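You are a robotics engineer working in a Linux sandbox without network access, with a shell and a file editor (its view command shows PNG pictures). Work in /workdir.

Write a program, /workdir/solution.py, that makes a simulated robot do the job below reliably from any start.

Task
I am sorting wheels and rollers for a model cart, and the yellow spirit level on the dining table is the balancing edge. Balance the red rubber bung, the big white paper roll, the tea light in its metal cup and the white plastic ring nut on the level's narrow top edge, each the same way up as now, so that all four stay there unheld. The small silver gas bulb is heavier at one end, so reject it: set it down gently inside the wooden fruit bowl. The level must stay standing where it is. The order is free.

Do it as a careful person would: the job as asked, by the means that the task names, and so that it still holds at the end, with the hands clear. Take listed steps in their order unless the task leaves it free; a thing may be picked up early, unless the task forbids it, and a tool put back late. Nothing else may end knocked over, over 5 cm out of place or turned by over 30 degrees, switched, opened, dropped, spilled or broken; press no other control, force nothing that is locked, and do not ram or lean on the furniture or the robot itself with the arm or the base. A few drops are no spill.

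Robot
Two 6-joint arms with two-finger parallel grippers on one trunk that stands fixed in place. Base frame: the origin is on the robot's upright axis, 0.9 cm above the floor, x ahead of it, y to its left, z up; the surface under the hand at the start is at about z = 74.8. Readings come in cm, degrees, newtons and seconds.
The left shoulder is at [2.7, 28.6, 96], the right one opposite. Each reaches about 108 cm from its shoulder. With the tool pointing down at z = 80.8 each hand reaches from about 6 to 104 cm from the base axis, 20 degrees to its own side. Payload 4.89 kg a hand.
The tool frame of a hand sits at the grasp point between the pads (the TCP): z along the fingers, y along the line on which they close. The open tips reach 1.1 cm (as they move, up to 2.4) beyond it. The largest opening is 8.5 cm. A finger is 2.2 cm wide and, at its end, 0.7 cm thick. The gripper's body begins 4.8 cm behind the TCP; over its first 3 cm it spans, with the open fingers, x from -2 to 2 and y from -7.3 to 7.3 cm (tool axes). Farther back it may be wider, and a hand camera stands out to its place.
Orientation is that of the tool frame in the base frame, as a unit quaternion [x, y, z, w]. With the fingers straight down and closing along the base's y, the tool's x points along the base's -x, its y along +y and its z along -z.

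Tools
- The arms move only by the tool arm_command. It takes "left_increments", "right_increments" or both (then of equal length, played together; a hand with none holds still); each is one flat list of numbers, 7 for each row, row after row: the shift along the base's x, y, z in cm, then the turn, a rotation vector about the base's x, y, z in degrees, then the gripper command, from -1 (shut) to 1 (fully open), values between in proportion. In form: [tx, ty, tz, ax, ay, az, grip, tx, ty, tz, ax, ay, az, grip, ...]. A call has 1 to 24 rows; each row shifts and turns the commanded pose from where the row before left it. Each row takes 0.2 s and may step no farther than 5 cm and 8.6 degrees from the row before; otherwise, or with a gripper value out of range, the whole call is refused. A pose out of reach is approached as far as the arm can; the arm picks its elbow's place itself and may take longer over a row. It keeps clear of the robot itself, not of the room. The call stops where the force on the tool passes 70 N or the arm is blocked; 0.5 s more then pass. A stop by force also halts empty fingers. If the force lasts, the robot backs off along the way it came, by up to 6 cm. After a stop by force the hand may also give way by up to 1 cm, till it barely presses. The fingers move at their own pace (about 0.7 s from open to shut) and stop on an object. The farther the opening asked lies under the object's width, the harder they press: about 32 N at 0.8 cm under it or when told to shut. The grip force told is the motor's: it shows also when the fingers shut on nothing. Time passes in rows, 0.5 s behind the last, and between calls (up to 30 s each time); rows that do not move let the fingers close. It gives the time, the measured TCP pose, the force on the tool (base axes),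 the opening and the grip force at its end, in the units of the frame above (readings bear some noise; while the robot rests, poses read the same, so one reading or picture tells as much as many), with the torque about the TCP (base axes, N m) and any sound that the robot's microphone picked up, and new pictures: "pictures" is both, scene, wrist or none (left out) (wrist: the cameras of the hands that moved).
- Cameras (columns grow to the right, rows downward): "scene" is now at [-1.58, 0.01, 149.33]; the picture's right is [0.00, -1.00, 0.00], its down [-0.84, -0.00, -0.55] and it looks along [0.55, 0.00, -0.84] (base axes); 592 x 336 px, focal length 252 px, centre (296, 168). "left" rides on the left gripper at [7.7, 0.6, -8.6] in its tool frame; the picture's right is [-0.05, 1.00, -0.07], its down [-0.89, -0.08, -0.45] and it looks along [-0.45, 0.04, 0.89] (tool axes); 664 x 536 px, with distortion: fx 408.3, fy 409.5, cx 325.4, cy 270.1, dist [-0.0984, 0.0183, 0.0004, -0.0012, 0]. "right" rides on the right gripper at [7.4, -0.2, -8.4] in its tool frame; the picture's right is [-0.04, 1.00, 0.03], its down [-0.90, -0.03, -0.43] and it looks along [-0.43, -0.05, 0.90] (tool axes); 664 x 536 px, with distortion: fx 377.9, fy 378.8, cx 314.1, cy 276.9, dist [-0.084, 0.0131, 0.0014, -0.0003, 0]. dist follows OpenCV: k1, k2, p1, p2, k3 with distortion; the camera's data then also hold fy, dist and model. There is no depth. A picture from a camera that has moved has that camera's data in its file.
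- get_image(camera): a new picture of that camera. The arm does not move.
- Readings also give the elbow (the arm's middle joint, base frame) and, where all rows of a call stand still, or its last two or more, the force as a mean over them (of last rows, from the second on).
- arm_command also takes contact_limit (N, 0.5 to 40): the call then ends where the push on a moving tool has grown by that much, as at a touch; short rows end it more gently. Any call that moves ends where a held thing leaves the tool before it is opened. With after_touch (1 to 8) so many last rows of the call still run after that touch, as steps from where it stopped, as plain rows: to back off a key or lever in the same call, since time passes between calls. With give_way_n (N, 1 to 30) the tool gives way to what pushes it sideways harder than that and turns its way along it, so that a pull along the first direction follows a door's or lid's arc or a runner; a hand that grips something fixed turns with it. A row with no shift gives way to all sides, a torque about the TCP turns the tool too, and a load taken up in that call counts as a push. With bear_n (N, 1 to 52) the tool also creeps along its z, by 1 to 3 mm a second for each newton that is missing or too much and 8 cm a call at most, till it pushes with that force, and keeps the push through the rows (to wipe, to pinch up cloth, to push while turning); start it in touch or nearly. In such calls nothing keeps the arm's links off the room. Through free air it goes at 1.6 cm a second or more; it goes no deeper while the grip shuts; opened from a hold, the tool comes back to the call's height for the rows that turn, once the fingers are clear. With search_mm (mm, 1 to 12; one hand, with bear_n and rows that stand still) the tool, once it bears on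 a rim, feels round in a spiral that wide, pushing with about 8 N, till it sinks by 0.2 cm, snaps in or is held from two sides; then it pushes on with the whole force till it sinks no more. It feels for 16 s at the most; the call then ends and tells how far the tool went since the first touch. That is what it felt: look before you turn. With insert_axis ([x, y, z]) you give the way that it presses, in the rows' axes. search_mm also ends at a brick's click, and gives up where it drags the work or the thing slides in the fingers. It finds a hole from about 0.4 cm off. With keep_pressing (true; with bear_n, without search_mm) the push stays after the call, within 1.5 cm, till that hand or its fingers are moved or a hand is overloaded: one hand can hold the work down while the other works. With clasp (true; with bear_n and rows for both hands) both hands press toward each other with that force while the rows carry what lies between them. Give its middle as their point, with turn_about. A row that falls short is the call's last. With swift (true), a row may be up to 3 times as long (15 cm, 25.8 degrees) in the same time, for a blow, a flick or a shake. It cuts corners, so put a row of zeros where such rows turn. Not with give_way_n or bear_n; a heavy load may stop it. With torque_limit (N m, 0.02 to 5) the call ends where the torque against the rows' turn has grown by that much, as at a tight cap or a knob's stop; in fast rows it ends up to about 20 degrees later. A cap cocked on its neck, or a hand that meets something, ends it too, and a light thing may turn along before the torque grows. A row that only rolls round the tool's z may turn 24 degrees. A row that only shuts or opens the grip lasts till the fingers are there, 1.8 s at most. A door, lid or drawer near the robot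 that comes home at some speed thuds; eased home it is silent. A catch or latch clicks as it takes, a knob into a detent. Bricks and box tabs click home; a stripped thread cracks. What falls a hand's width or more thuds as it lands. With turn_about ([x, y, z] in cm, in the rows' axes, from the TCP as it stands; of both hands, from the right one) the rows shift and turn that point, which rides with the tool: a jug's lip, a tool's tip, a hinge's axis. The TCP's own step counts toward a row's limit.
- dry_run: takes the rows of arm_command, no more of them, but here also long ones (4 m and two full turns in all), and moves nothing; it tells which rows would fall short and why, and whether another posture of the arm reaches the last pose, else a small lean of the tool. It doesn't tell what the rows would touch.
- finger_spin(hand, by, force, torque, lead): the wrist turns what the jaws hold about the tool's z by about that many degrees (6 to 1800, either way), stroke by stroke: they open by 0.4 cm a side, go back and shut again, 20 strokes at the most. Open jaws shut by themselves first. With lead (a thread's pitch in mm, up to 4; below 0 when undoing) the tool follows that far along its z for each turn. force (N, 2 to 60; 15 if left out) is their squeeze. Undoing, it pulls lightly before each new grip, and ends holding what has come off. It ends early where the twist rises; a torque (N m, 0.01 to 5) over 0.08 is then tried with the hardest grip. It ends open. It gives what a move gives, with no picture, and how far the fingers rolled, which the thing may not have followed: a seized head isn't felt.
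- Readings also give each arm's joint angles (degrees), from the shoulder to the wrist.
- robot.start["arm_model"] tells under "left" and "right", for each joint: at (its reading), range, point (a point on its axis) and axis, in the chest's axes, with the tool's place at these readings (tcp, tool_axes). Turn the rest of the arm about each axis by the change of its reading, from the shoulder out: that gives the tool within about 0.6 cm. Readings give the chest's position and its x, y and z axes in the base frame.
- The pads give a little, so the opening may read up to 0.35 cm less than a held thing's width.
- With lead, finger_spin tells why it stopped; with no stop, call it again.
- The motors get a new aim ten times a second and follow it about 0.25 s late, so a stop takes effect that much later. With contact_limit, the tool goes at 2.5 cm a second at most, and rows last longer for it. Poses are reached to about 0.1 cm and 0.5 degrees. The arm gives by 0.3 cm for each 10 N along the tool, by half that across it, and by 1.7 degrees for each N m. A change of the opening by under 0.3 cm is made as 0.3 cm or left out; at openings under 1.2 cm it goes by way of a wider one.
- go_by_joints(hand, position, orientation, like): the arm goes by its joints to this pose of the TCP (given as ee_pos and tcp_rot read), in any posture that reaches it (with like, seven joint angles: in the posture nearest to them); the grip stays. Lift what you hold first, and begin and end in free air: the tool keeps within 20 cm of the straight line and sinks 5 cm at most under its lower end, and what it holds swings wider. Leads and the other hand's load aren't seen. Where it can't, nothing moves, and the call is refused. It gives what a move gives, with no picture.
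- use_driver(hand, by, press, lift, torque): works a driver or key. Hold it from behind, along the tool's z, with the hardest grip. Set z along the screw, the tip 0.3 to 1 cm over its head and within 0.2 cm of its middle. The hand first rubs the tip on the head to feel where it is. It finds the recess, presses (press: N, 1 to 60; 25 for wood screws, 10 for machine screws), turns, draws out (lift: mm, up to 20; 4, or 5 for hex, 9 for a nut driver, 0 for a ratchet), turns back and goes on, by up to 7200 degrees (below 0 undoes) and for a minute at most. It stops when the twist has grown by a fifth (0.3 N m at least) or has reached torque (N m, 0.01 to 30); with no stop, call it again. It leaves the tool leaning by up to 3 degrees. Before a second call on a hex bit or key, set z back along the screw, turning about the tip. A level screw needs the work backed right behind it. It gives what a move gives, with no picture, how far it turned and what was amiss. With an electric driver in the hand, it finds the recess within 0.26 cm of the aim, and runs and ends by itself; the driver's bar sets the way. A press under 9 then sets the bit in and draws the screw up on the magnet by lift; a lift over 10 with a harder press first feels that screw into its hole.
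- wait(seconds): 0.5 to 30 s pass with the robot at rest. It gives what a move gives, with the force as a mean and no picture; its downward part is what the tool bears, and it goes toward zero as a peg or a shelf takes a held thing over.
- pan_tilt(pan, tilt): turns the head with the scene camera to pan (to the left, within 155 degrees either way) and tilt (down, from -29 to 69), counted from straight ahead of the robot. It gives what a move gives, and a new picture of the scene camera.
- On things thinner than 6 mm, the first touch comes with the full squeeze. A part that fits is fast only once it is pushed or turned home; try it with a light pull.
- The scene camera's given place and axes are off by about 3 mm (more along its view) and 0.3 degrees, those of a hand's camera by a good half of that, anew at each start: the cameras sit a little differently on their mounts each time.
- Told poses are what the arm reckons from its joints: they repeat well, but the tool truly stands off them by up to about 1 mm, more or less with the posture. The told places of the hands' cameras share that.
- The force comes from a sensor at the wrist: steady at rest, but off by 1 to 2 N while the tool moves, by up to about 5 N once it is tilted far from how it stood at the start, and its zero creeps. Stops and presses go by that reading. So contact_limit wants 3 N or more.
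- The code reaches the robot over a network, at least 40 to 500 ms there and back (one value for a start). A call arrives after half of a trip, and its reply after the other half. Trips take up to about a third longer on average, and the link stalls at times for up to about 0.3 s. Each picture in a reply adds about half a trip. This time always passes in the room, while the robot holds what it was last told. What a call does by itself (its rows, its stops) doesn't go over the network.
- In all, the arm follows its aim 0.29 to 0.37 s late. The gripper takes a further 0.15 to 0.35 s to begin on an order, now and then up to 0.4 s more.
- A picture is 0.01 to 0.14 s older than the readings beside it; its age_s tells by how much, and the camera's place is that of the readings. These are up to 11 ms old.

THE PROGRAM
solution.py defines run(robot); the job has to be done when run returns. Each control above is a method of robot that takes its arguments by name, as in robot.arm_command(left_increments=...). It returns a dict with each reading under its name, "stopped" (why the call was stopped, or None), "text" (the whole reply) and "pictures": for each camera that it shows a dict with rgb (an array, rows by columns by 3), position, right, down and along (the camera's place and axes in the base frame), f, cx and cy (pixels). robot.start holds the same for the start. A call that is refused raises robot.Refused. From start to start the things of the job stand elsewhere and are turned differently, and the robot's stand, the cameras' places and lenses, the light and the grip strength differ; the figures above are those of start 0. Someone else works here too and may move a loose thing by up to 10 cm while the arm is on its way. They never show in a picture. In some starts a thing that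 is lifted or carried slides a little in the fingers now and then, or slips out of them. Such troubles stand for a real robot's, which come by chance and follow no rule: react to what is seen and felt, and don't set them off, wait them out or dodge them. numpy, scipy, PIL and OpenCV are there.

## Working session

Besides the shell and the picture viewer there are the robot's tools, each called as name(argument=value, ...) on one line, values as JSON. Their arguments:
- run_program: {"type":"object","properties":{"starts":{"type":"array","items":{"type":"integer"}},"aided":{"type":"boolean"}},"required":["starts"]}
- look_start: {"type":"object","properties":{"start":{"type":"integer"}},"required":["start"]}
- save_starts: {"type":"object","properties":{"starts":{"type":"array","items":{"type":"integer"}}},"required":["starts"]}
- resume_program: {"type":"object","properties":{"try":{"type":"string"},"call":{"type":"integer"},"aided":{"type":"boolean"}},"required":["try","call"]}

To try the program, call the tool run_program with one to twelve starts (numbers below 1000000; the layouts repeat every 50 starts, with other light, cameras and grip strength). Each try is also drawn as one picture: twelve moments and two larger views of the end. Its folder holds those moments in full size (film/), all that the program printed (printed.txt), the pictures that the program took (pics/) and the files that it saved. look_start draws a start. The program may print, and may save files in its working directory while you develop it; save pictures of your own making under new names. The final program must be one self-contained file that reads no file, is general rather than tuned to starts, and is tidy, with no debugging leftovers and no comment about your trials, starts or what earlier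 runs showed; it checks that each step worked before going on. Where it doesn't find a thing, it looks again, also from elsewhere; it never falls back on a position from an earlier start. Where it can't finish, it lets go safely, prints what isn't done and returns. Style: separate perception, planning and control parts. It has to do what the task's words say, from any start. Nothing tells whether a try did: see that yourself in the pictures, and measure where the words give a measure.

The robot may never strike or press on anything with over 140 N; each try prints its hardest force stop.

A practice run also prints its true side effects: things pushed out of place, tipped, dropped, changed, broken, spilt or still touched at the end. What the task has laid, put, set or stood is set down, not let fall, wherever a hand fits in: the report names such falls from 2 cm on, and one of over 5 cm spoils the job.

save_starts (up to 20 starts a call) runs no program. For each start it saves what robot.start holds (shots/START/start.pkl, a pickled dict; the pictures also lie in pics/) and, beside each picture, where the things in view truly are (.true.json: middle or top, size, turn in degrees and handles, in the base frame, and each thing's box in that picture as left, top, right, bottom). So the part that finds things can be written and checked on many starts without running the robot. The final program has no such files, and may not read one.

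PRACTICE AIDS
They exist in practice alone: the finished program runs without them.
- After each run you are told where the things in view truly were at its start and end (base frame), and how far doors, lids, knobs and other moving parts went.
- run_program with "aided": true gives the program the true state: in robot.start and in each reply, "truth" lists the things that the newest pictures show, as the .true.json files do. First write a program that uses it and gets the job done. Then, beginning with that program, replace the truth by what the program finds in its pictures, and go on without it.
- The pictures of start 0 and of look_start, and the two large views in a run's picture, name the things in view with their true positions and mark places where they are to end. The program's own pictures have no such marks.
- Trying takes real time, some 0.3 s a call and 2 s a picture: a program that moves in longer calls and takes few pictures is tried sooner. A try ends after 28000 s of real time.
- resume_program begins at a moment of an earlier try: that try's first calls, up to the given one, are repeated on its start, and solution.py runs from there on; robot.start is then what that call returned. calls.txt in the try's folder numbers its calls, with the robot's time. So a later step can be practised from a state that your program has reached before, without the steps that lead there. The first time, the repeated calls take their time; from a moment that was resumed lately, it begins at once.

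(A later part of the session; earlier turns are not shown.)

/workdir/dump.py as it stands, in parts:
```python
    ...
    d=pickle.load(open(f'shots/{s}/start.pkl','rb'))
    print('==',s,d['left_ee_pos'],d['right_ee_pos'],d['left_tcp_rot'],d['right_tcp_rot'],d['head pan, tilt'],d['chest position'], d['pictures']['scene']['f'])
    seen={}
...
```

View /tmp/m0.png

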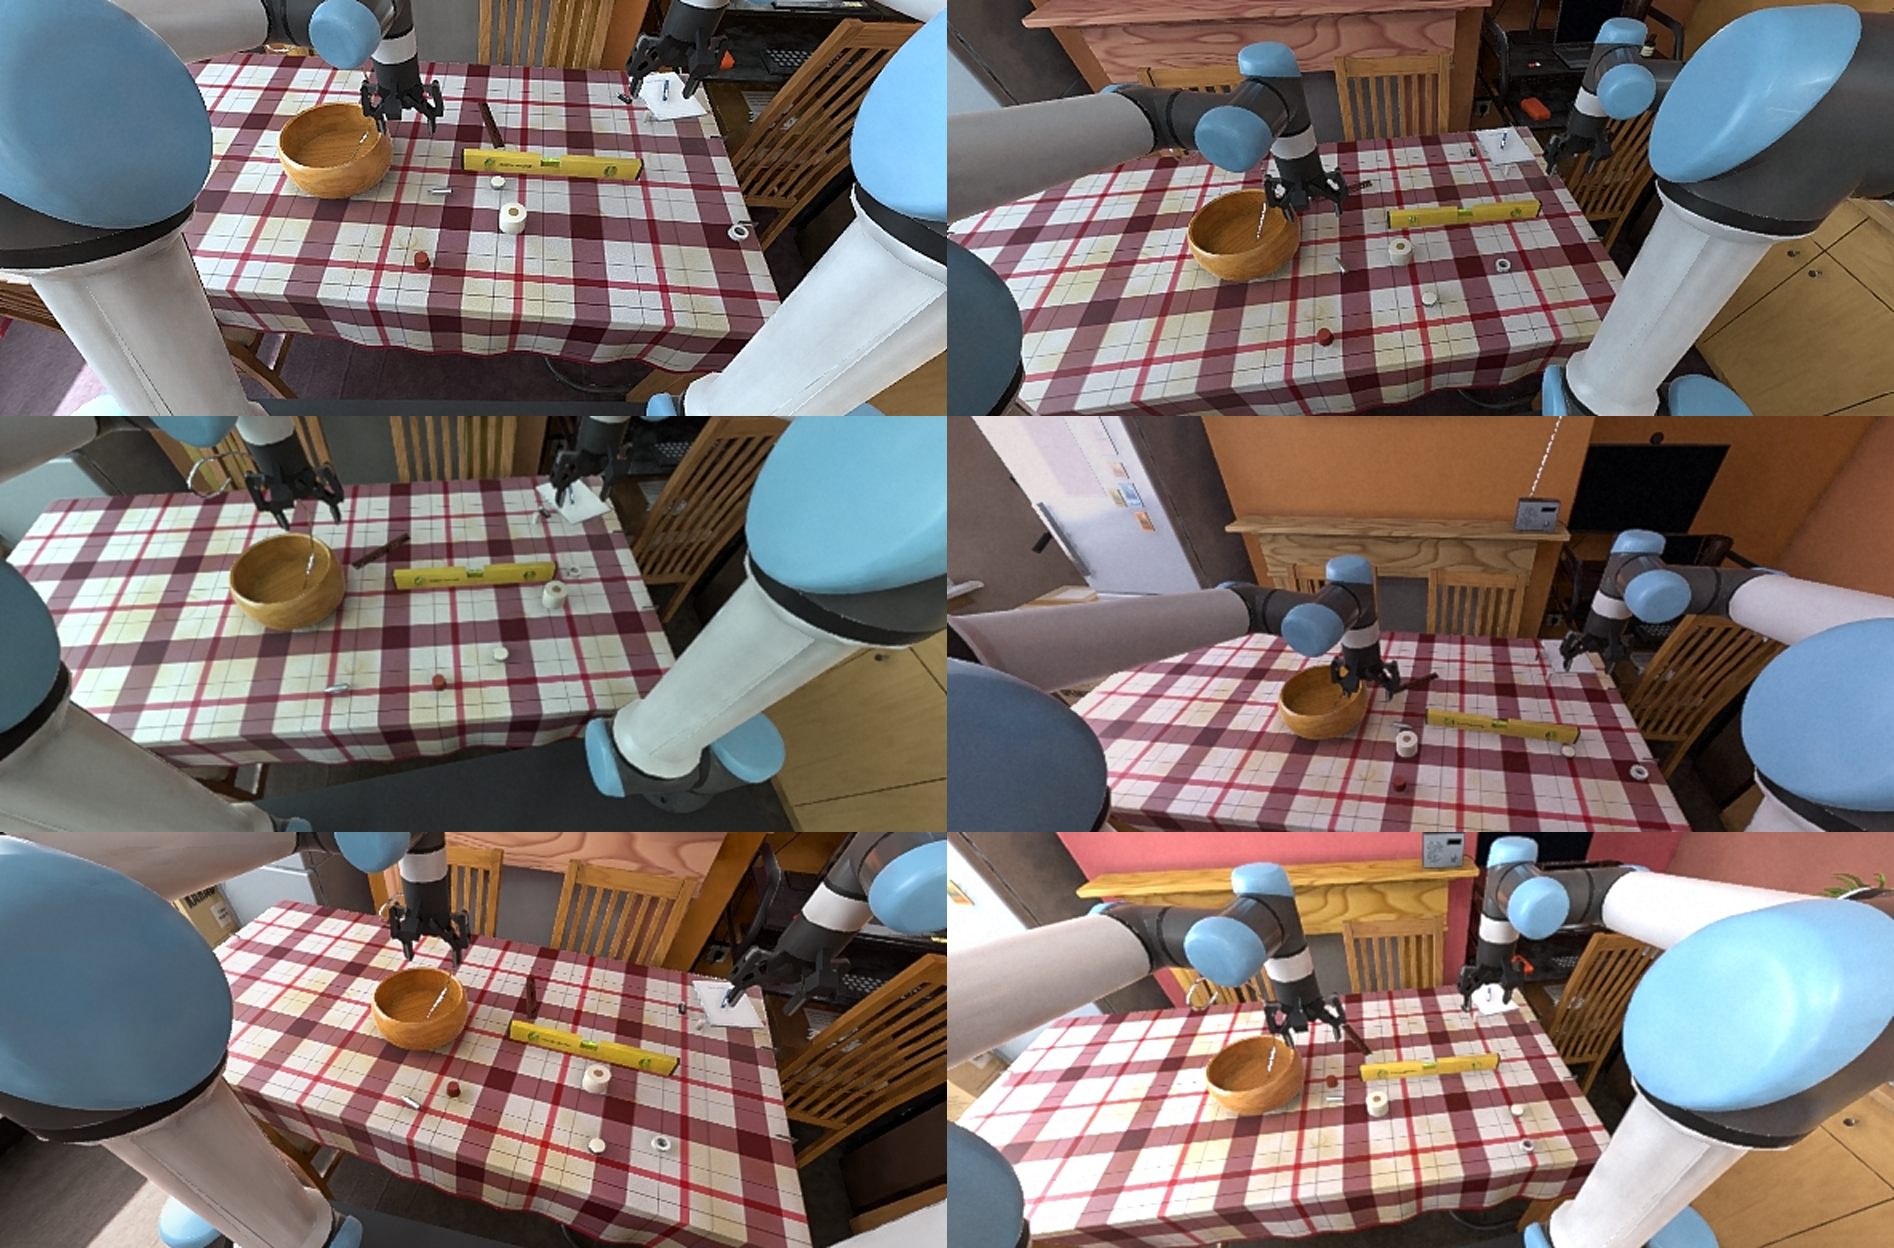

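View /tmp/m6.png

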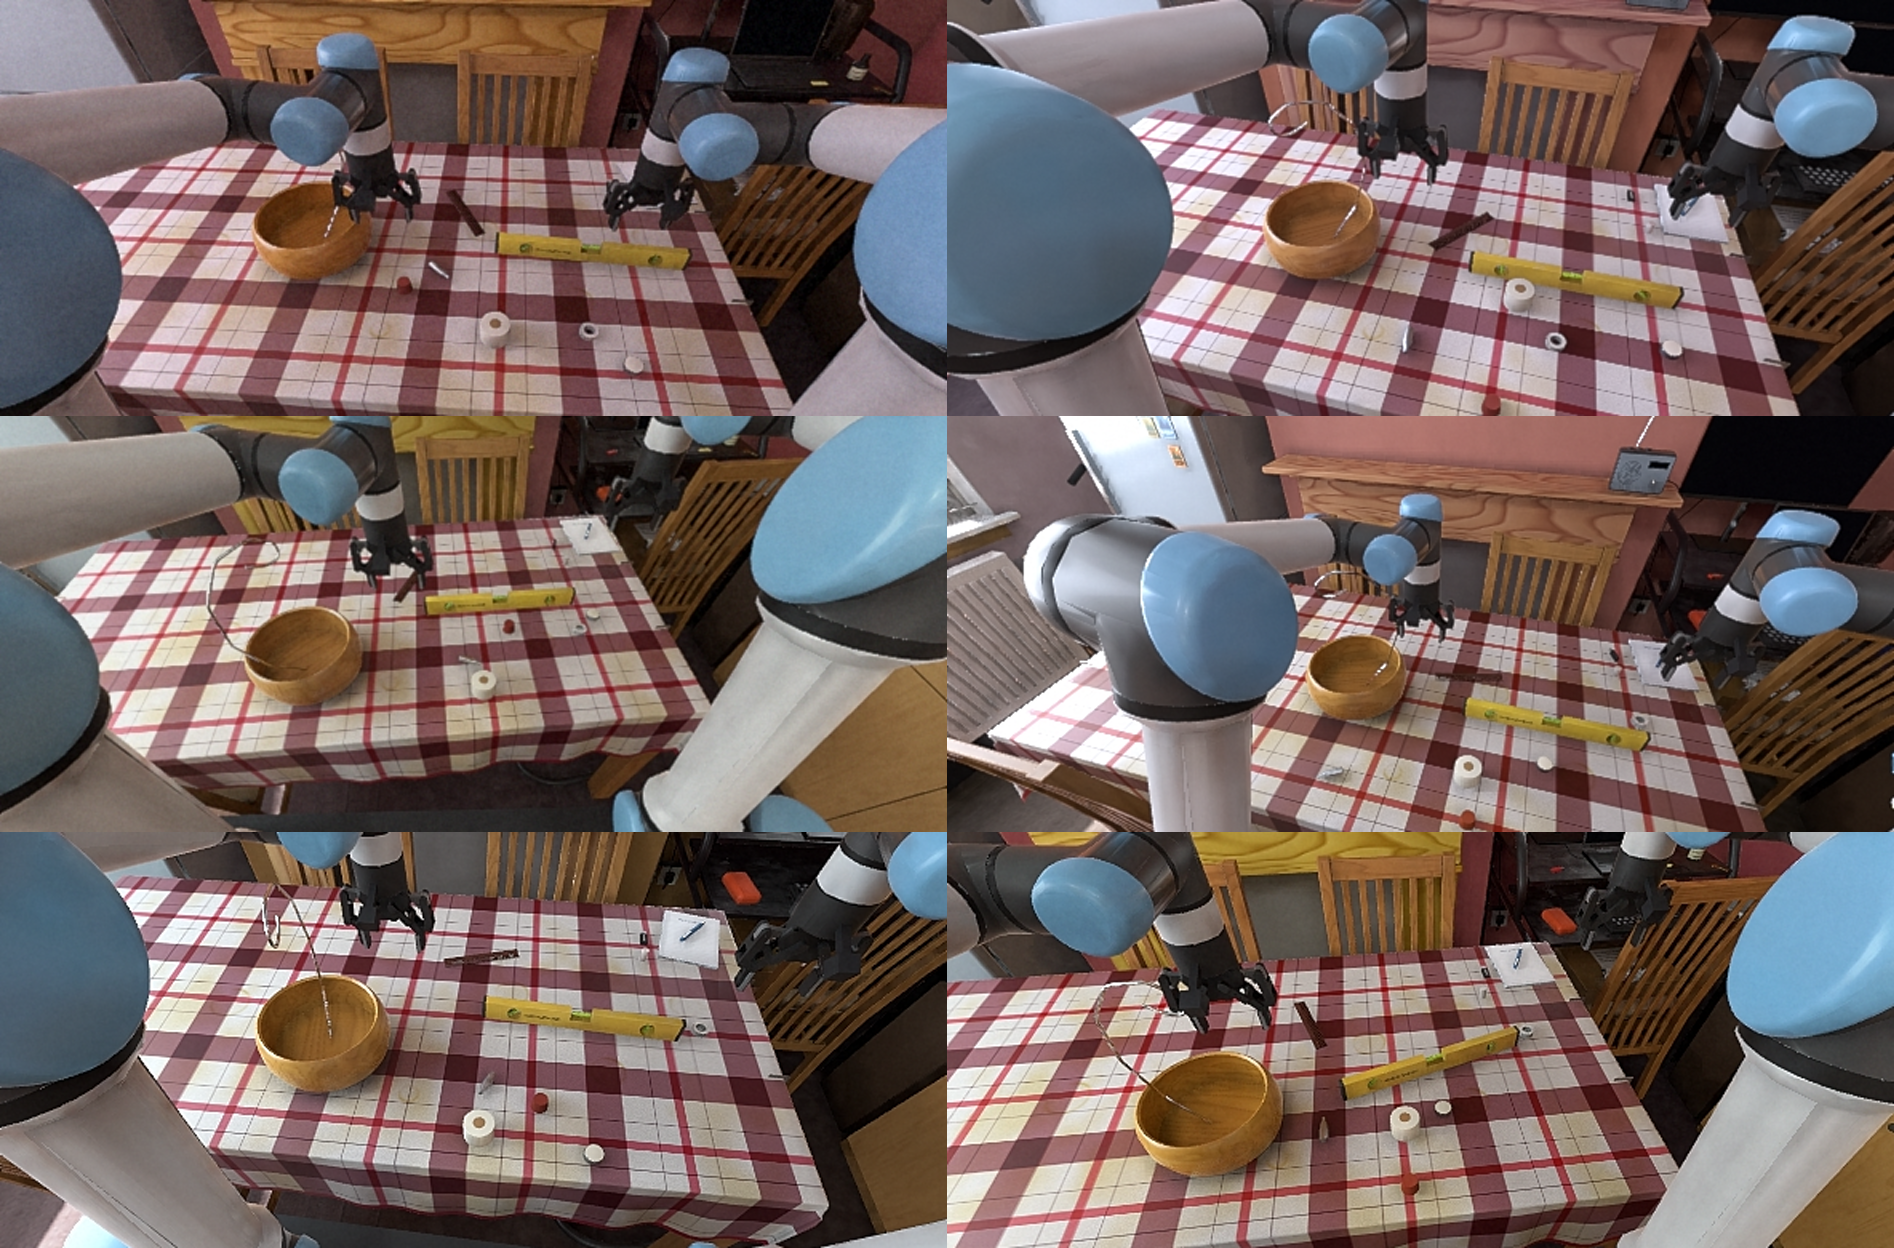

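```bash
cd /workdir; python3 -c "
import cv2,numpy as np,pickle
for n,ss in enumerate([(8,10,11,13,17,18),(2,3,4,16,19,12)]):
    ims=[pickle.load(open(f'shots/{s}/start.pkl','rb'))['pictures']['left']['rgb'][:,:,::-1] for s in ss]
    cv2.imwrite(f'/tmp/l{n}.png',np.vstack([np.hstack(ims[i:i+3]) for i in range(0,len(ims),3)]))
for n,ss in enumerate([(2,6,9,12,13,16)]):
    ims=[pickle.load(open(f'shots/{s}/start.pkl','rb'))['pictures']['right']['rgb'][:,:,::-1] for s in ss]
    cv2.imwrite(f'/tmp/r{n}.png',np.vstack([np.hstack(ims[i:i+3]) for i in range(0,len(ims),3)]))
"
```

```text
(no output)
```

View /tmp/l0.png

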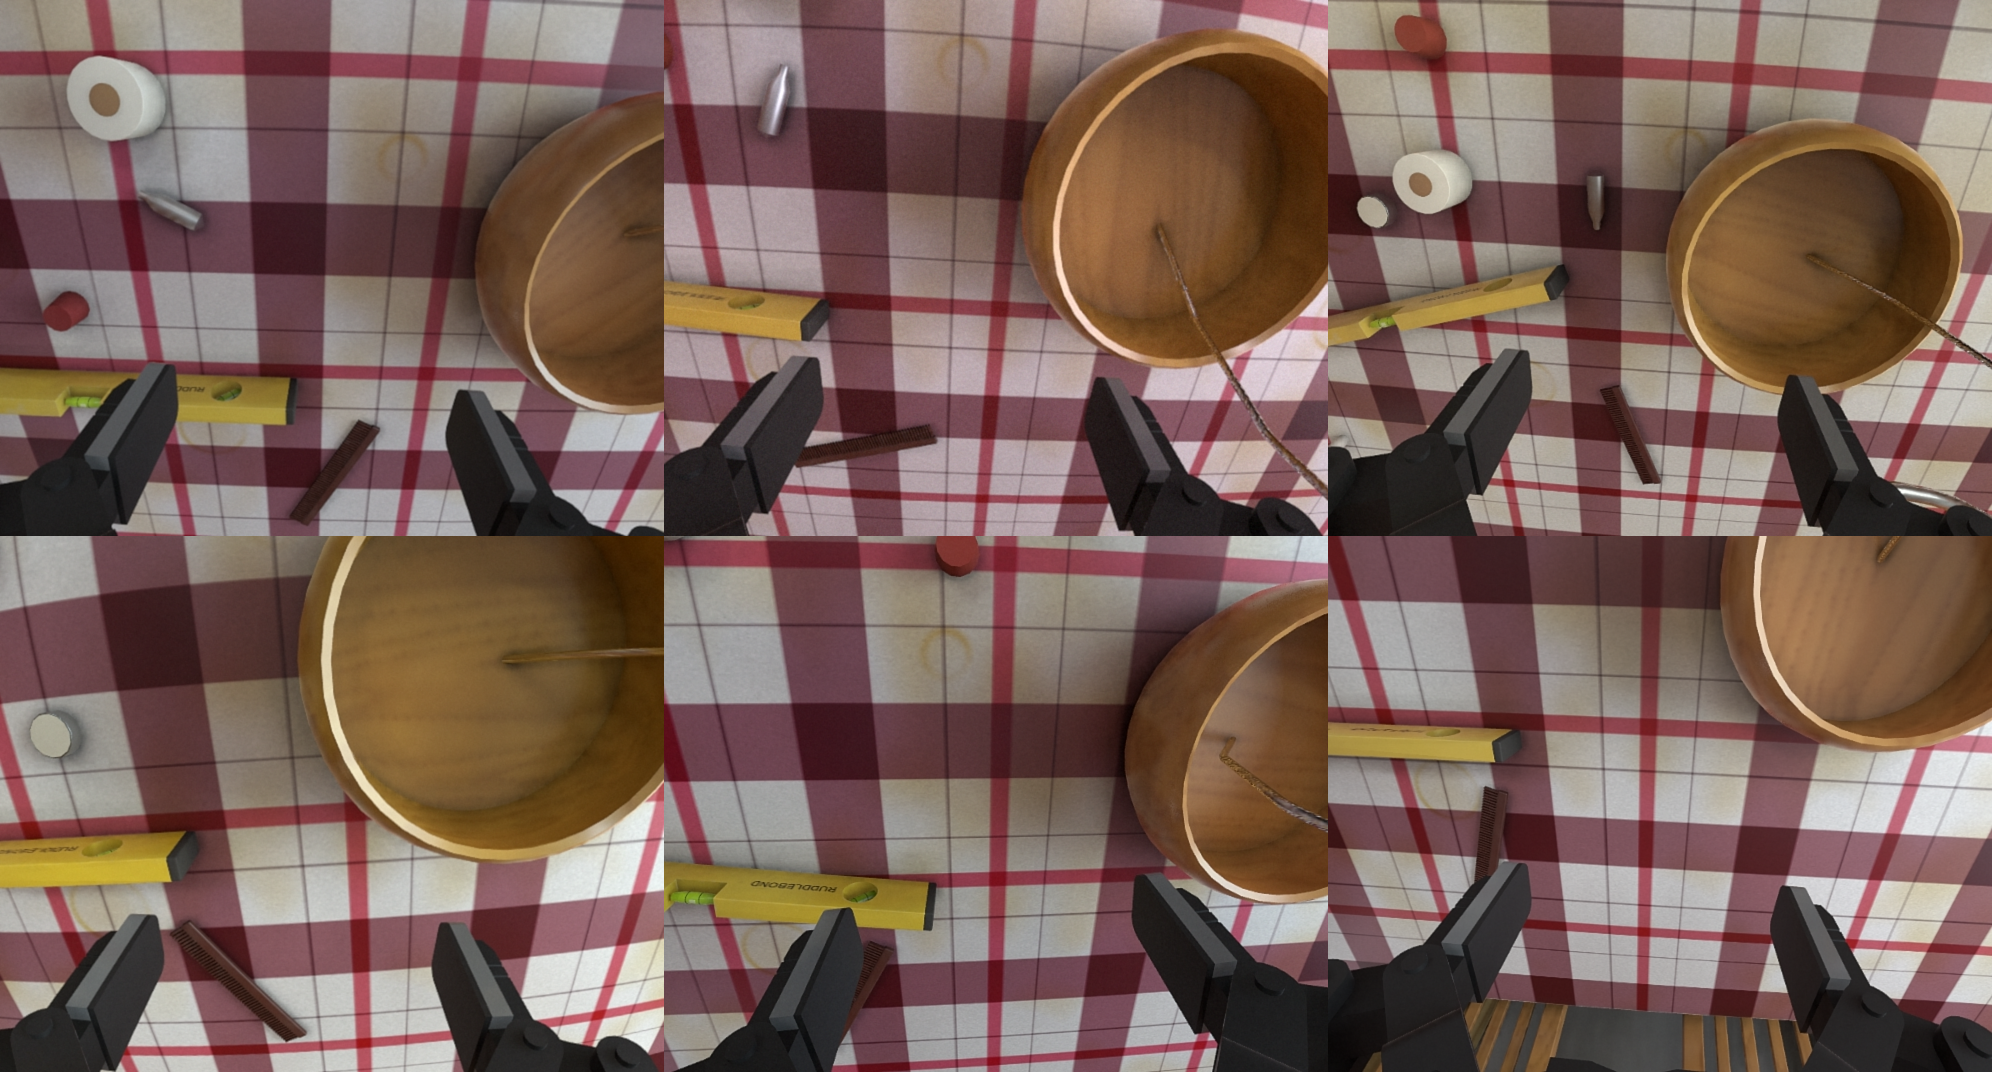

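View /tmp/r0.png

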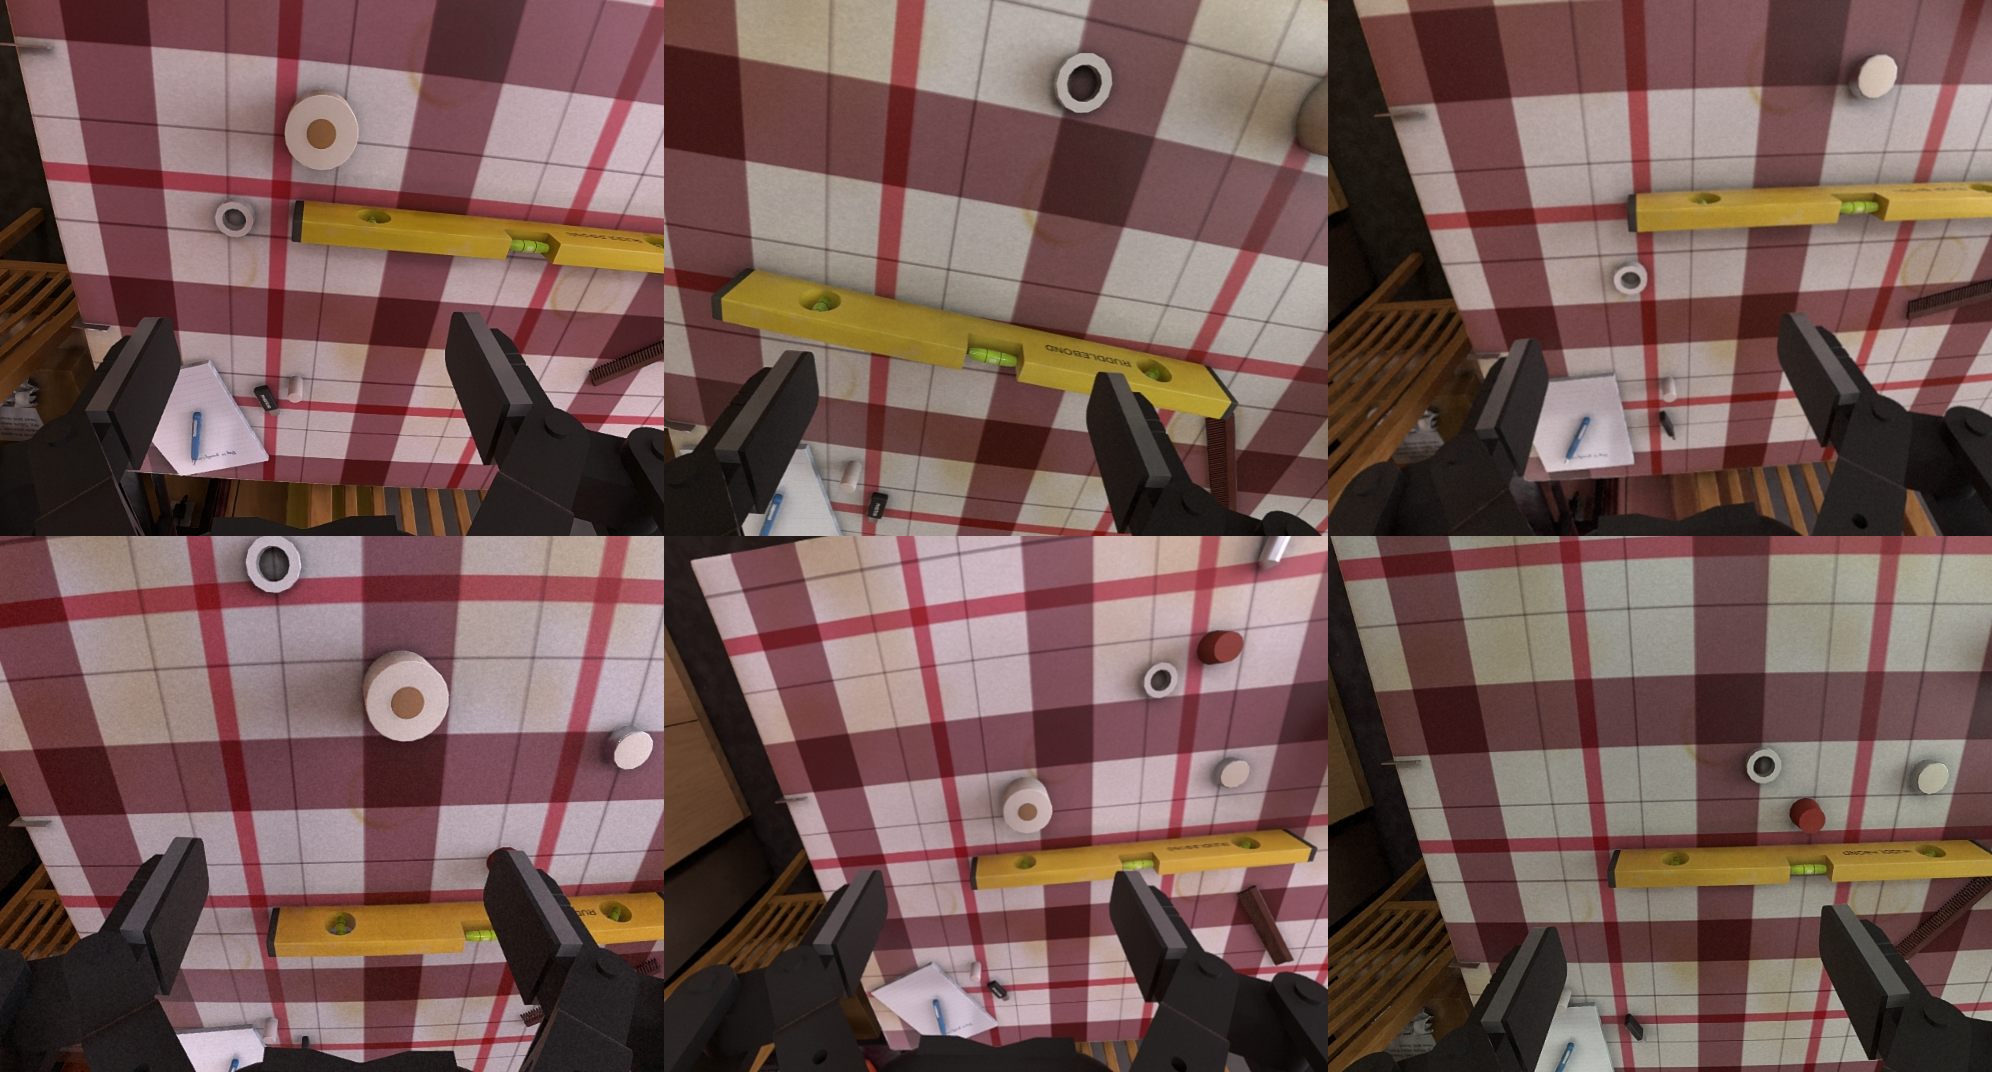

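View /tmp/m12.png

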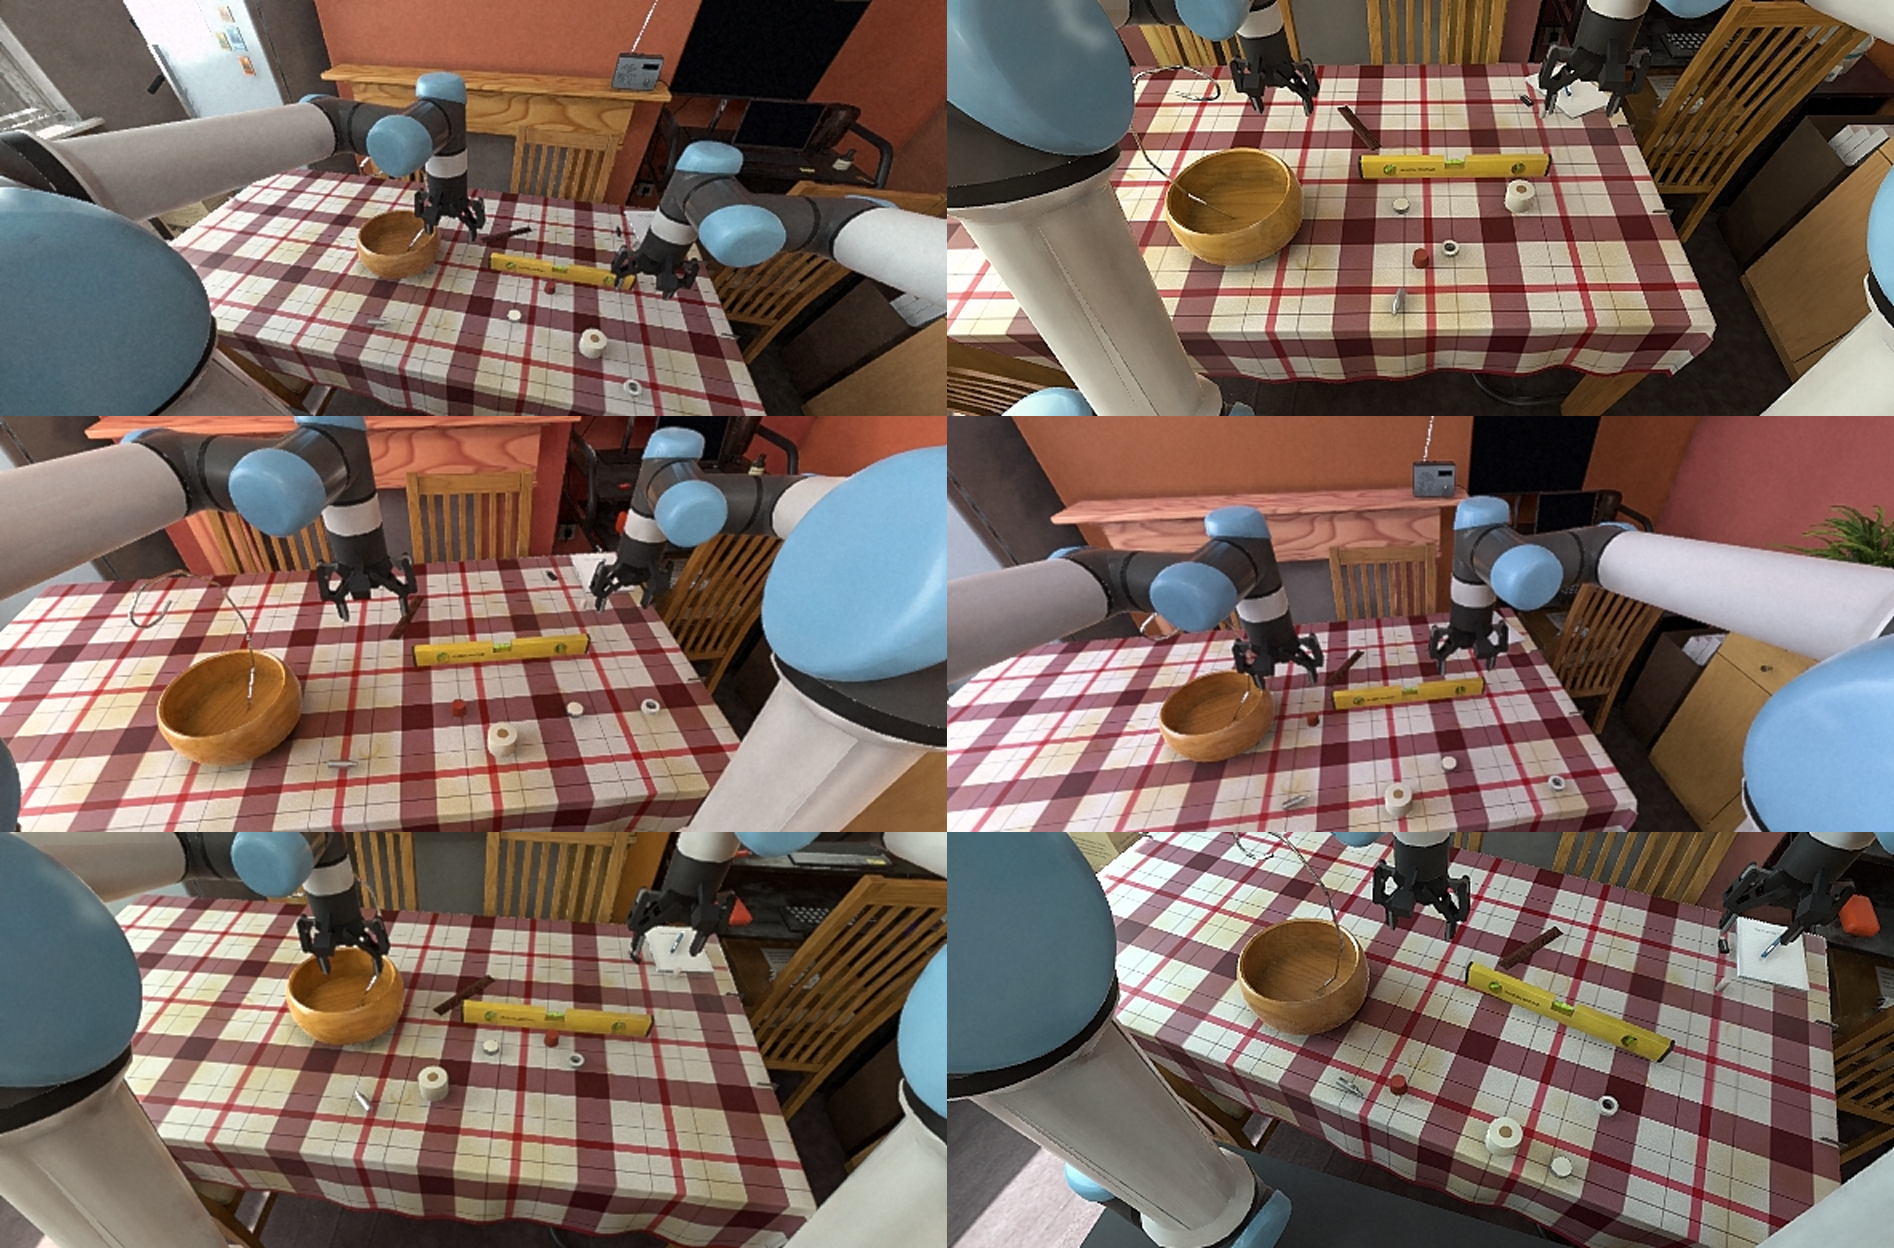

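save_starts(starts=[20,21,22,23,24,25,26,27,28,29,30,31,32,33,34,35,36,37])

```text
shots/20: start.pkl, pics/000_scene.true.json, pics/000_right.true.json, pics/000_left.true.json
shots/21: start.pkl, pics/000_scene.true.json, pics/000_right.true.json, pics/000_left.true.json
shots/22: start.pkl, pics/000_scene.true.json, pics/000_right.true.json, pics/000_left.true.json
shots/23: start.pkl, pics/000_scene.true.json, pics/000_right.true.json, pics/000_left.true.json
shots/24: start.pkl, pics/000_scene.true.json, pics/000_right.true.json, pics/000_left.true.json
shots/25: start.pkl, pics/000_scene.true.json, pics/000_right.true.json, pics/000_left.true.json
shots/26: start.pkl, pics/000_scene.true.json, pics/000_right.true.json, pics/000_left.true.json
shots/27: start.pkl, pics/000_scene.true.json, pics/000_right.true.json, pics/000_left.true.json
shots/28: start.pkl, pics/000_scene.true.json, pics/000_right.true.json, pics/000_left.true.json
shots/29: start.pkl, pics/000_scene.true.json, pics/000_right.true.json, pics/000_left.true.json
shots/30: start.pkl, pics/000_scene.true.json, pics/000_right.true.json, pics/000_left.true.json
shots/31: start.pkl, pics/000_scene.true.json, pics/000_right.true.json, pics/000_left.true.json
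shots/32: start.pkl, pics/000_scene.true.json, pics/000_right.true.json, pics/000_left.true.json
shots/33: start.pkl, pics/000_scene.true.json, pics/000_right.true.json, pics/000_left.true.json
shots/34: start.pkl, pics/000_scene.true.json, pics/000_right.true.json, pics/000_left.true.json
shots/35: start.pkl, pics/000_scene.true.json, pics/000_right.true.json, pics/000_left.true.json
shots/36: start.pkl, pics/000_scene.true.json, pics/000_right.true.json, pics/000_left.true.json
shots/37: start.pkl, pics/000_scene.true.json, pics/000_right.true.json, pics/000_left.true.json
```

```bash
cd /workdir; mkdir -p dev; cat > dev/common.py <<'E'
import json,pickle,os,numpy as np,cv2
def truth(s):
    seen={}
    for c in ['scene','left','right']:
        for t in json.load(open(f'/workdir/shots/{s}/pics/000_{c}.true.json'))['things']:
            seen[t['name']+('_top' if 'top' in t else '')]=t
    return seen
def start(s): return pickle.load(open(f'/workdir/shots/{s}/start.pkl','rb'))
def starts(): return sorted(int(x) for x in os.listdir('/workdir/shots'))
def grid(ims,n):
    h=max(i.shape[0] for i in ims); w=max(i.shape[1] for i in ims)
    ims=[cv2.copyMakeBorder(i,0,h-i.shape[0],0,w-i.shape[1],cv2.BORDER_CONSTANT) for i in ims]
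    while len(ims)%n: ims.append(np.zeros_like(ims[0]))
    return np.vstack([np.hstack(ims[i:i+n]) for i in range(0,len(ims),n)])
E
cat > dev/lay.py <<'E'
from common import *
ims=[]
for s in starts():
    T=truth(s); d=start(s)
    im=np.full((240,330,3),255,np.uint8)
    P=lambda x,y:(int(165-y*2.3),int(240-(x-15)*2.3))
    col={'rubber bung':(0,0,255),'new tag roll':(200,100,0),'tea light':(0,160,0),'tap back nut':(255,0,255),'gas bulb':(0,0,0),'spirit level':(0,200,220)}
    for n,t in T.items():
        if n=='fruit bowl': continue
        if n=='fruit bowl_top':
            c=t['top']; cv2.circle(im,P(*c[:2]),int(13.3*2.3),(0,100,200),1); a=np.radians(t['yaw']); cv2.line(im,P(*c[:2]),P(c[0]+14*np.cos(a),c[1]+14*np.sin(a)),(0,0,0),1); continue
        c=t['centre'];a=np.radians(t['yaw']);u=np.array([np.cos(a),np.sin(a)])*t['size'][0]/2;v=np.array([-np.sin(a),np.cos(a)])*t['size'][1]/2
        pts=[P(*(np.array(c[:2])+i*u+j*v)) for i,j in [(1,1),(1,-1),(-1,-1),(-1,1)]]
        if n in('rubber bung','new tag roll','tea light','tap back nut'): cv2.circle(im,P(*c[:2]),int(t['size'][0]/2*2.3),col[n],-1)
        else: cv2.fillPoly(im,[np.array(pts)],col.get(n,(170,170,170)))
    for h in('left','right'): cv2.drawMarker(im,P(*d[h+'_ee_pos'][:2]),(255,0,0),markerSize=8)
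    cv2.putText(im,str(s),(3,15),0,.5,(0,0,0)); cv2.rectangle(im,(0,0),(329,239),(0,0,0))
    ims.append(im)
    print(s,{k:(v['size'],v['tilt']) for k,v in T.items() if k in col and (v['size']!=truth(0)[k]['size'] or v['tilt'])},[k for k in col if k not in T],T['fruit bowl_top']['top'],T['fruit bowl_top']['yaw'],T['spirit level']['centre'],T['spirit level']['yaw'],d['pictures']['left']['f'],d['pictures']['right']['f'],d['pictures']['scene']['f'],d['pictures']['scene']['position'], set(T)-set(col)-{'fruit bowl','fruit bowl_top','comb','lip balm','memory stick'})
cv2.imwrite('/tmp/lay.png',grid(ims,6))
E
cd dev; python3 lay.py; python3 -c "import torch" ; python3 -c "import sklearn"; python3 -c "import matplotlib"; which gcc g++; free -g
```

```text
0 {} [] [77.8, 35.5, 76.0] -78.0 [75.6, -17.9, 77.4] -95.0 408.3 377.9 252.3 [-1.5800e+00  1.0000e-02  1.4933e+02] set()
1 {} [] [72.8, 32.3, 76.8] -40.0 [73.2, -27.5, 78.2] 87.0 415.7 372.2 226.7 [ -1.14  -1.28 150.03] set()
2 {} [] [71.6, 33.5, 76.7] -59.0 [67.0, -14.9, 78.1] -97.0 416.6 393.2 216.0 [ -2.37  -1.22 148.65] set()
3 {} [] [71.1, 41.2, 76.2] -61.0 [69.3, -13.5, 77.6] -93.0 390.8 298.0 204.5 [ -0.24   1.1  151.48] set()
4 {} [] [73.9, 35.5, 77.5] -49.0 [72.0, -12.6, 78.9] -95.0 335.5 352.4 224.1 [ -1.52   1.69 149.65] set()
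5 {} [] [77.5, 31.3, 76.9] -44.0 [70.8, -21.0, 78.3] -96.0 374.5 362.0 201.5 [ -1.1   -1.72 150.22] set()
6 {} [] [77.2, 36.1, 76.1] -46.0 [69.8, -29.6, 77.5] -99.0 330.3 391.9 268.7 [ -0.72  -0.22 150.49] set()
7 {} [] [72.3, 39.7, 76.9] -54.0 [69.9, -18.1, 78.3] 88.0 331.7 415.2 276.9 [ -0.77   1.62 150.67] set()
8 {} [] [55.4, 40.7, 76.5] 139.0 [77.1, -10.1, 77.9] -86.0 400.8 397.8 214.7 [-1.4700e+00 -1.4000e-01  1.4947e+02] set()
9 {} [] [68.7, 34.1, 77.0] -72.0 [64.5, -18.5, 78.4] -93.0 353.6 346.4 230.8 [ -0.61   1.64 150.95] set()
10 {} [] [55.6, 40.4, 76.0] 13.0 [69.3, -14.4, 77.4] -92.0 368.1 394.7 265.7 [ -1.71   0.9  149.26] set()
11 {} [] [55.7, 36.1, 77.2] 81.0 [68.1, -10.6, 78.6] -72.0 368.2 406.4 265.9 [ -1.    -0.77 150.13] set()
12 {} [] [72.5, 51.0, 77.5] -54.0 [77.6, -1.3, 78.9] -85.0 377.7 405.2 205.1 [ -0.77   2.48 151.05] set()
13 {} [] [58.7, 44.7, 76.0] 102.0 [77.6, -0.4, 77.4] -84.0 391.5 331.8 275.5 [ -1.5    0.63 149.47] set()
14 {} [] [63.1, 41.6, 77.6] -28.0 [74.1, -19.6, 79.0] -93.0 342.4 378.4 256.2 [ -0.8   -1.15 150.49] set()
15 {} [] [74.1, 42.1, 76.3] -66.0 [77.8, -9.2, 77.7] -89.0 379.3 432.1 230.1 [ -0.31  -1.19 151.36] set()
16 {} [] [79.4, 35.6, 77.1] -63.0 [76.5, -14.3, 78.5] -94.0 391.8 369.1 269.6 [ -1.25   0.43 149.75] set()
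17 {} [] [56.1, 45.2, 76.3] -100.0 [65.2, -9.5, 77.7] -102.0 381.3 397.9 269.7 [ -2.33   1.87 148.83] set()
18 {} [] [53.7, 49.5, 76.1] 173.0 [71.6, -6.6, 77.5] -88.0 351.2 362.1 220.4 [-1.4900e+00 -1.0000e-02  1.4943e+02] {'notepad', 'pen'}
19 {} [] [62.7, 44.7, 77.7] 87.0 [71.7, -8.2, 79.1] -85.0 347.8 307.7 248.9 [ -1.26   2.81 150.45] set()
20 {} [] [67.9, 34.1, 76.1] -45.0 [68.7, -18.2, 77.5] -93.0 365.7 378.0 221.1 [ -0.93  -1.92 150.53] set()
21 {} [] [63.9, 42.5, 76.2] -56.0 [70.7, -29.0, 77.6] 98.0 323.1 315.3 235.1 [ -0.73  -0.37 150.48] set()
22 {} [] [58.1, 30.4, 76.8] -6.0 [67.6, -24.3, 78.2] -96.0 331.2 356.3 274.2 [ -1.43  -1.26 149.65] set()
23 {} [] [68.7, 44.9, 77.8] -58.0 [72.7, -7.8, 79.2] -86.0 362.2 343.1 258.4 [ -1.14  -0.68 149.93] set()
24 {} [] [78.6, 39.9, 75.9] -46.0 [75.8, -13.3, 77.3] -95.0 339.9 412.4 260.1 [-1.120e+00  8.000e-02  1.499e+02] set()
25 {} [] [62.0, 30.3, 76.6] -24.0 [67.1, -28.1, 78.0] 89.0 381.9 359.0 215.0 [-1.610e+00 -1.000e-02  1.493e+02] set()
26 {} [] [49.3, 52.4, 76.3] -121.0 [71.8, -1.6, 77.7] -83.0 384.7 370.2 212.4 [ -0.85   1.97 150.68] set()
27 {} [] [52.7, 41.2, 76.4] -161.0 [71.5, -3.5, 77.8] -77.0 350.7 396.0 243.5 [ -1.83  -0.25 149.08] set()
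28 {} [] [60.3, 45.9, 76.4] -67.0 [73.1, -7.7, 77.8] 105.0 392.0 411.7 241.8 [ -1.47   1.56 149.67] set()
29 {} [] [63.2, 35.9, 77.6] -164.0 [65.9, -8.7, 79.0] 85.0 351.3 360.1 251.3 [ -1.73  -0.2  149.18] set()
30 {} [] [52.7, 49.5, 76.6] 64.0 [71.9, -8.2, 78.0] -87.0 414.9 371.8 252.1 [-1.6800e+00 -1.1000e-01  1.4923e+02] set()
31 {} [] [53.5, 44.6, 76.7] 54.0 [65.2, -2.1, 78.1] 82.0 349.1 399.4 260.6 [-2.0400e+00  1.3000e-01  1.4886e+02] set()
32 {} [] [69.1, 47.0, 76.4] -42.0 [71.0, 2.2, 77.8] -81.0 386.4 353.2 277.6 [ -0.84   0.37 150.32] set()
33 {} [] [77.3, 39.7, 76.8] -55.0 [68.8, -2.3, 78.2] 97.0 372.7 373.8 226.8 [ -0.94  -1.01 150.25] set()
34 {} [] [52.3, 36.4, 77.1] 1.0 [65.7, -26.5, 78.5] -111.0 339.0 383.2 239.0 [ -1.89   1.09 149.08] set()
35 {} [] [78.6, 29.6, 77.1] -73.0 [74.7, -24.3, 78.5] -96.0 399.6 385.3 204.2 [ -1.86   0.96 149.11] set()
36 {} [] [50.3, 41.1, 76.4] 62.0 [66.6, -26.9, 77.8] 91.0 398.2 402.2 277.8 [ -1.38   1.34 149.72] set()
37 {} [] [69.8, 35.3, 77.3] -74.0 [69.1, -16.3, 78.7] -95.0 407.7 383.5 255.8 [ -1.59   0.51 149.35] set()
               total        used        free      shared  buff/cache   available
Mem:               3           0           3           0           0           3
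Swap:              0           0           0Traceback (most recent call last):
  File "<string>", line 1, in <module>
    import torch
ModuleNotFoundError: No module named 'torch'
Traceback (most recent call last):
  File "<string>", line 1, in <module>
    import sklearn
ModuleNotFoundError: No module named 'sklearn'
Traceback (most recent call last):
  File "<string>", line 1, in <module>
    import matplotlib
ModuleNotFoundError: No module named 'matplotlib'
which: no gcc in (/usr/local/sbin:/usr/local/bin:/usr/sbin:/usr/bin:/sbin:/bin)
which: no g++ in (/usr/local/sbin:/usr/local/bin:/usr/sbin:/usr/bin:/sbin:/bin)
```

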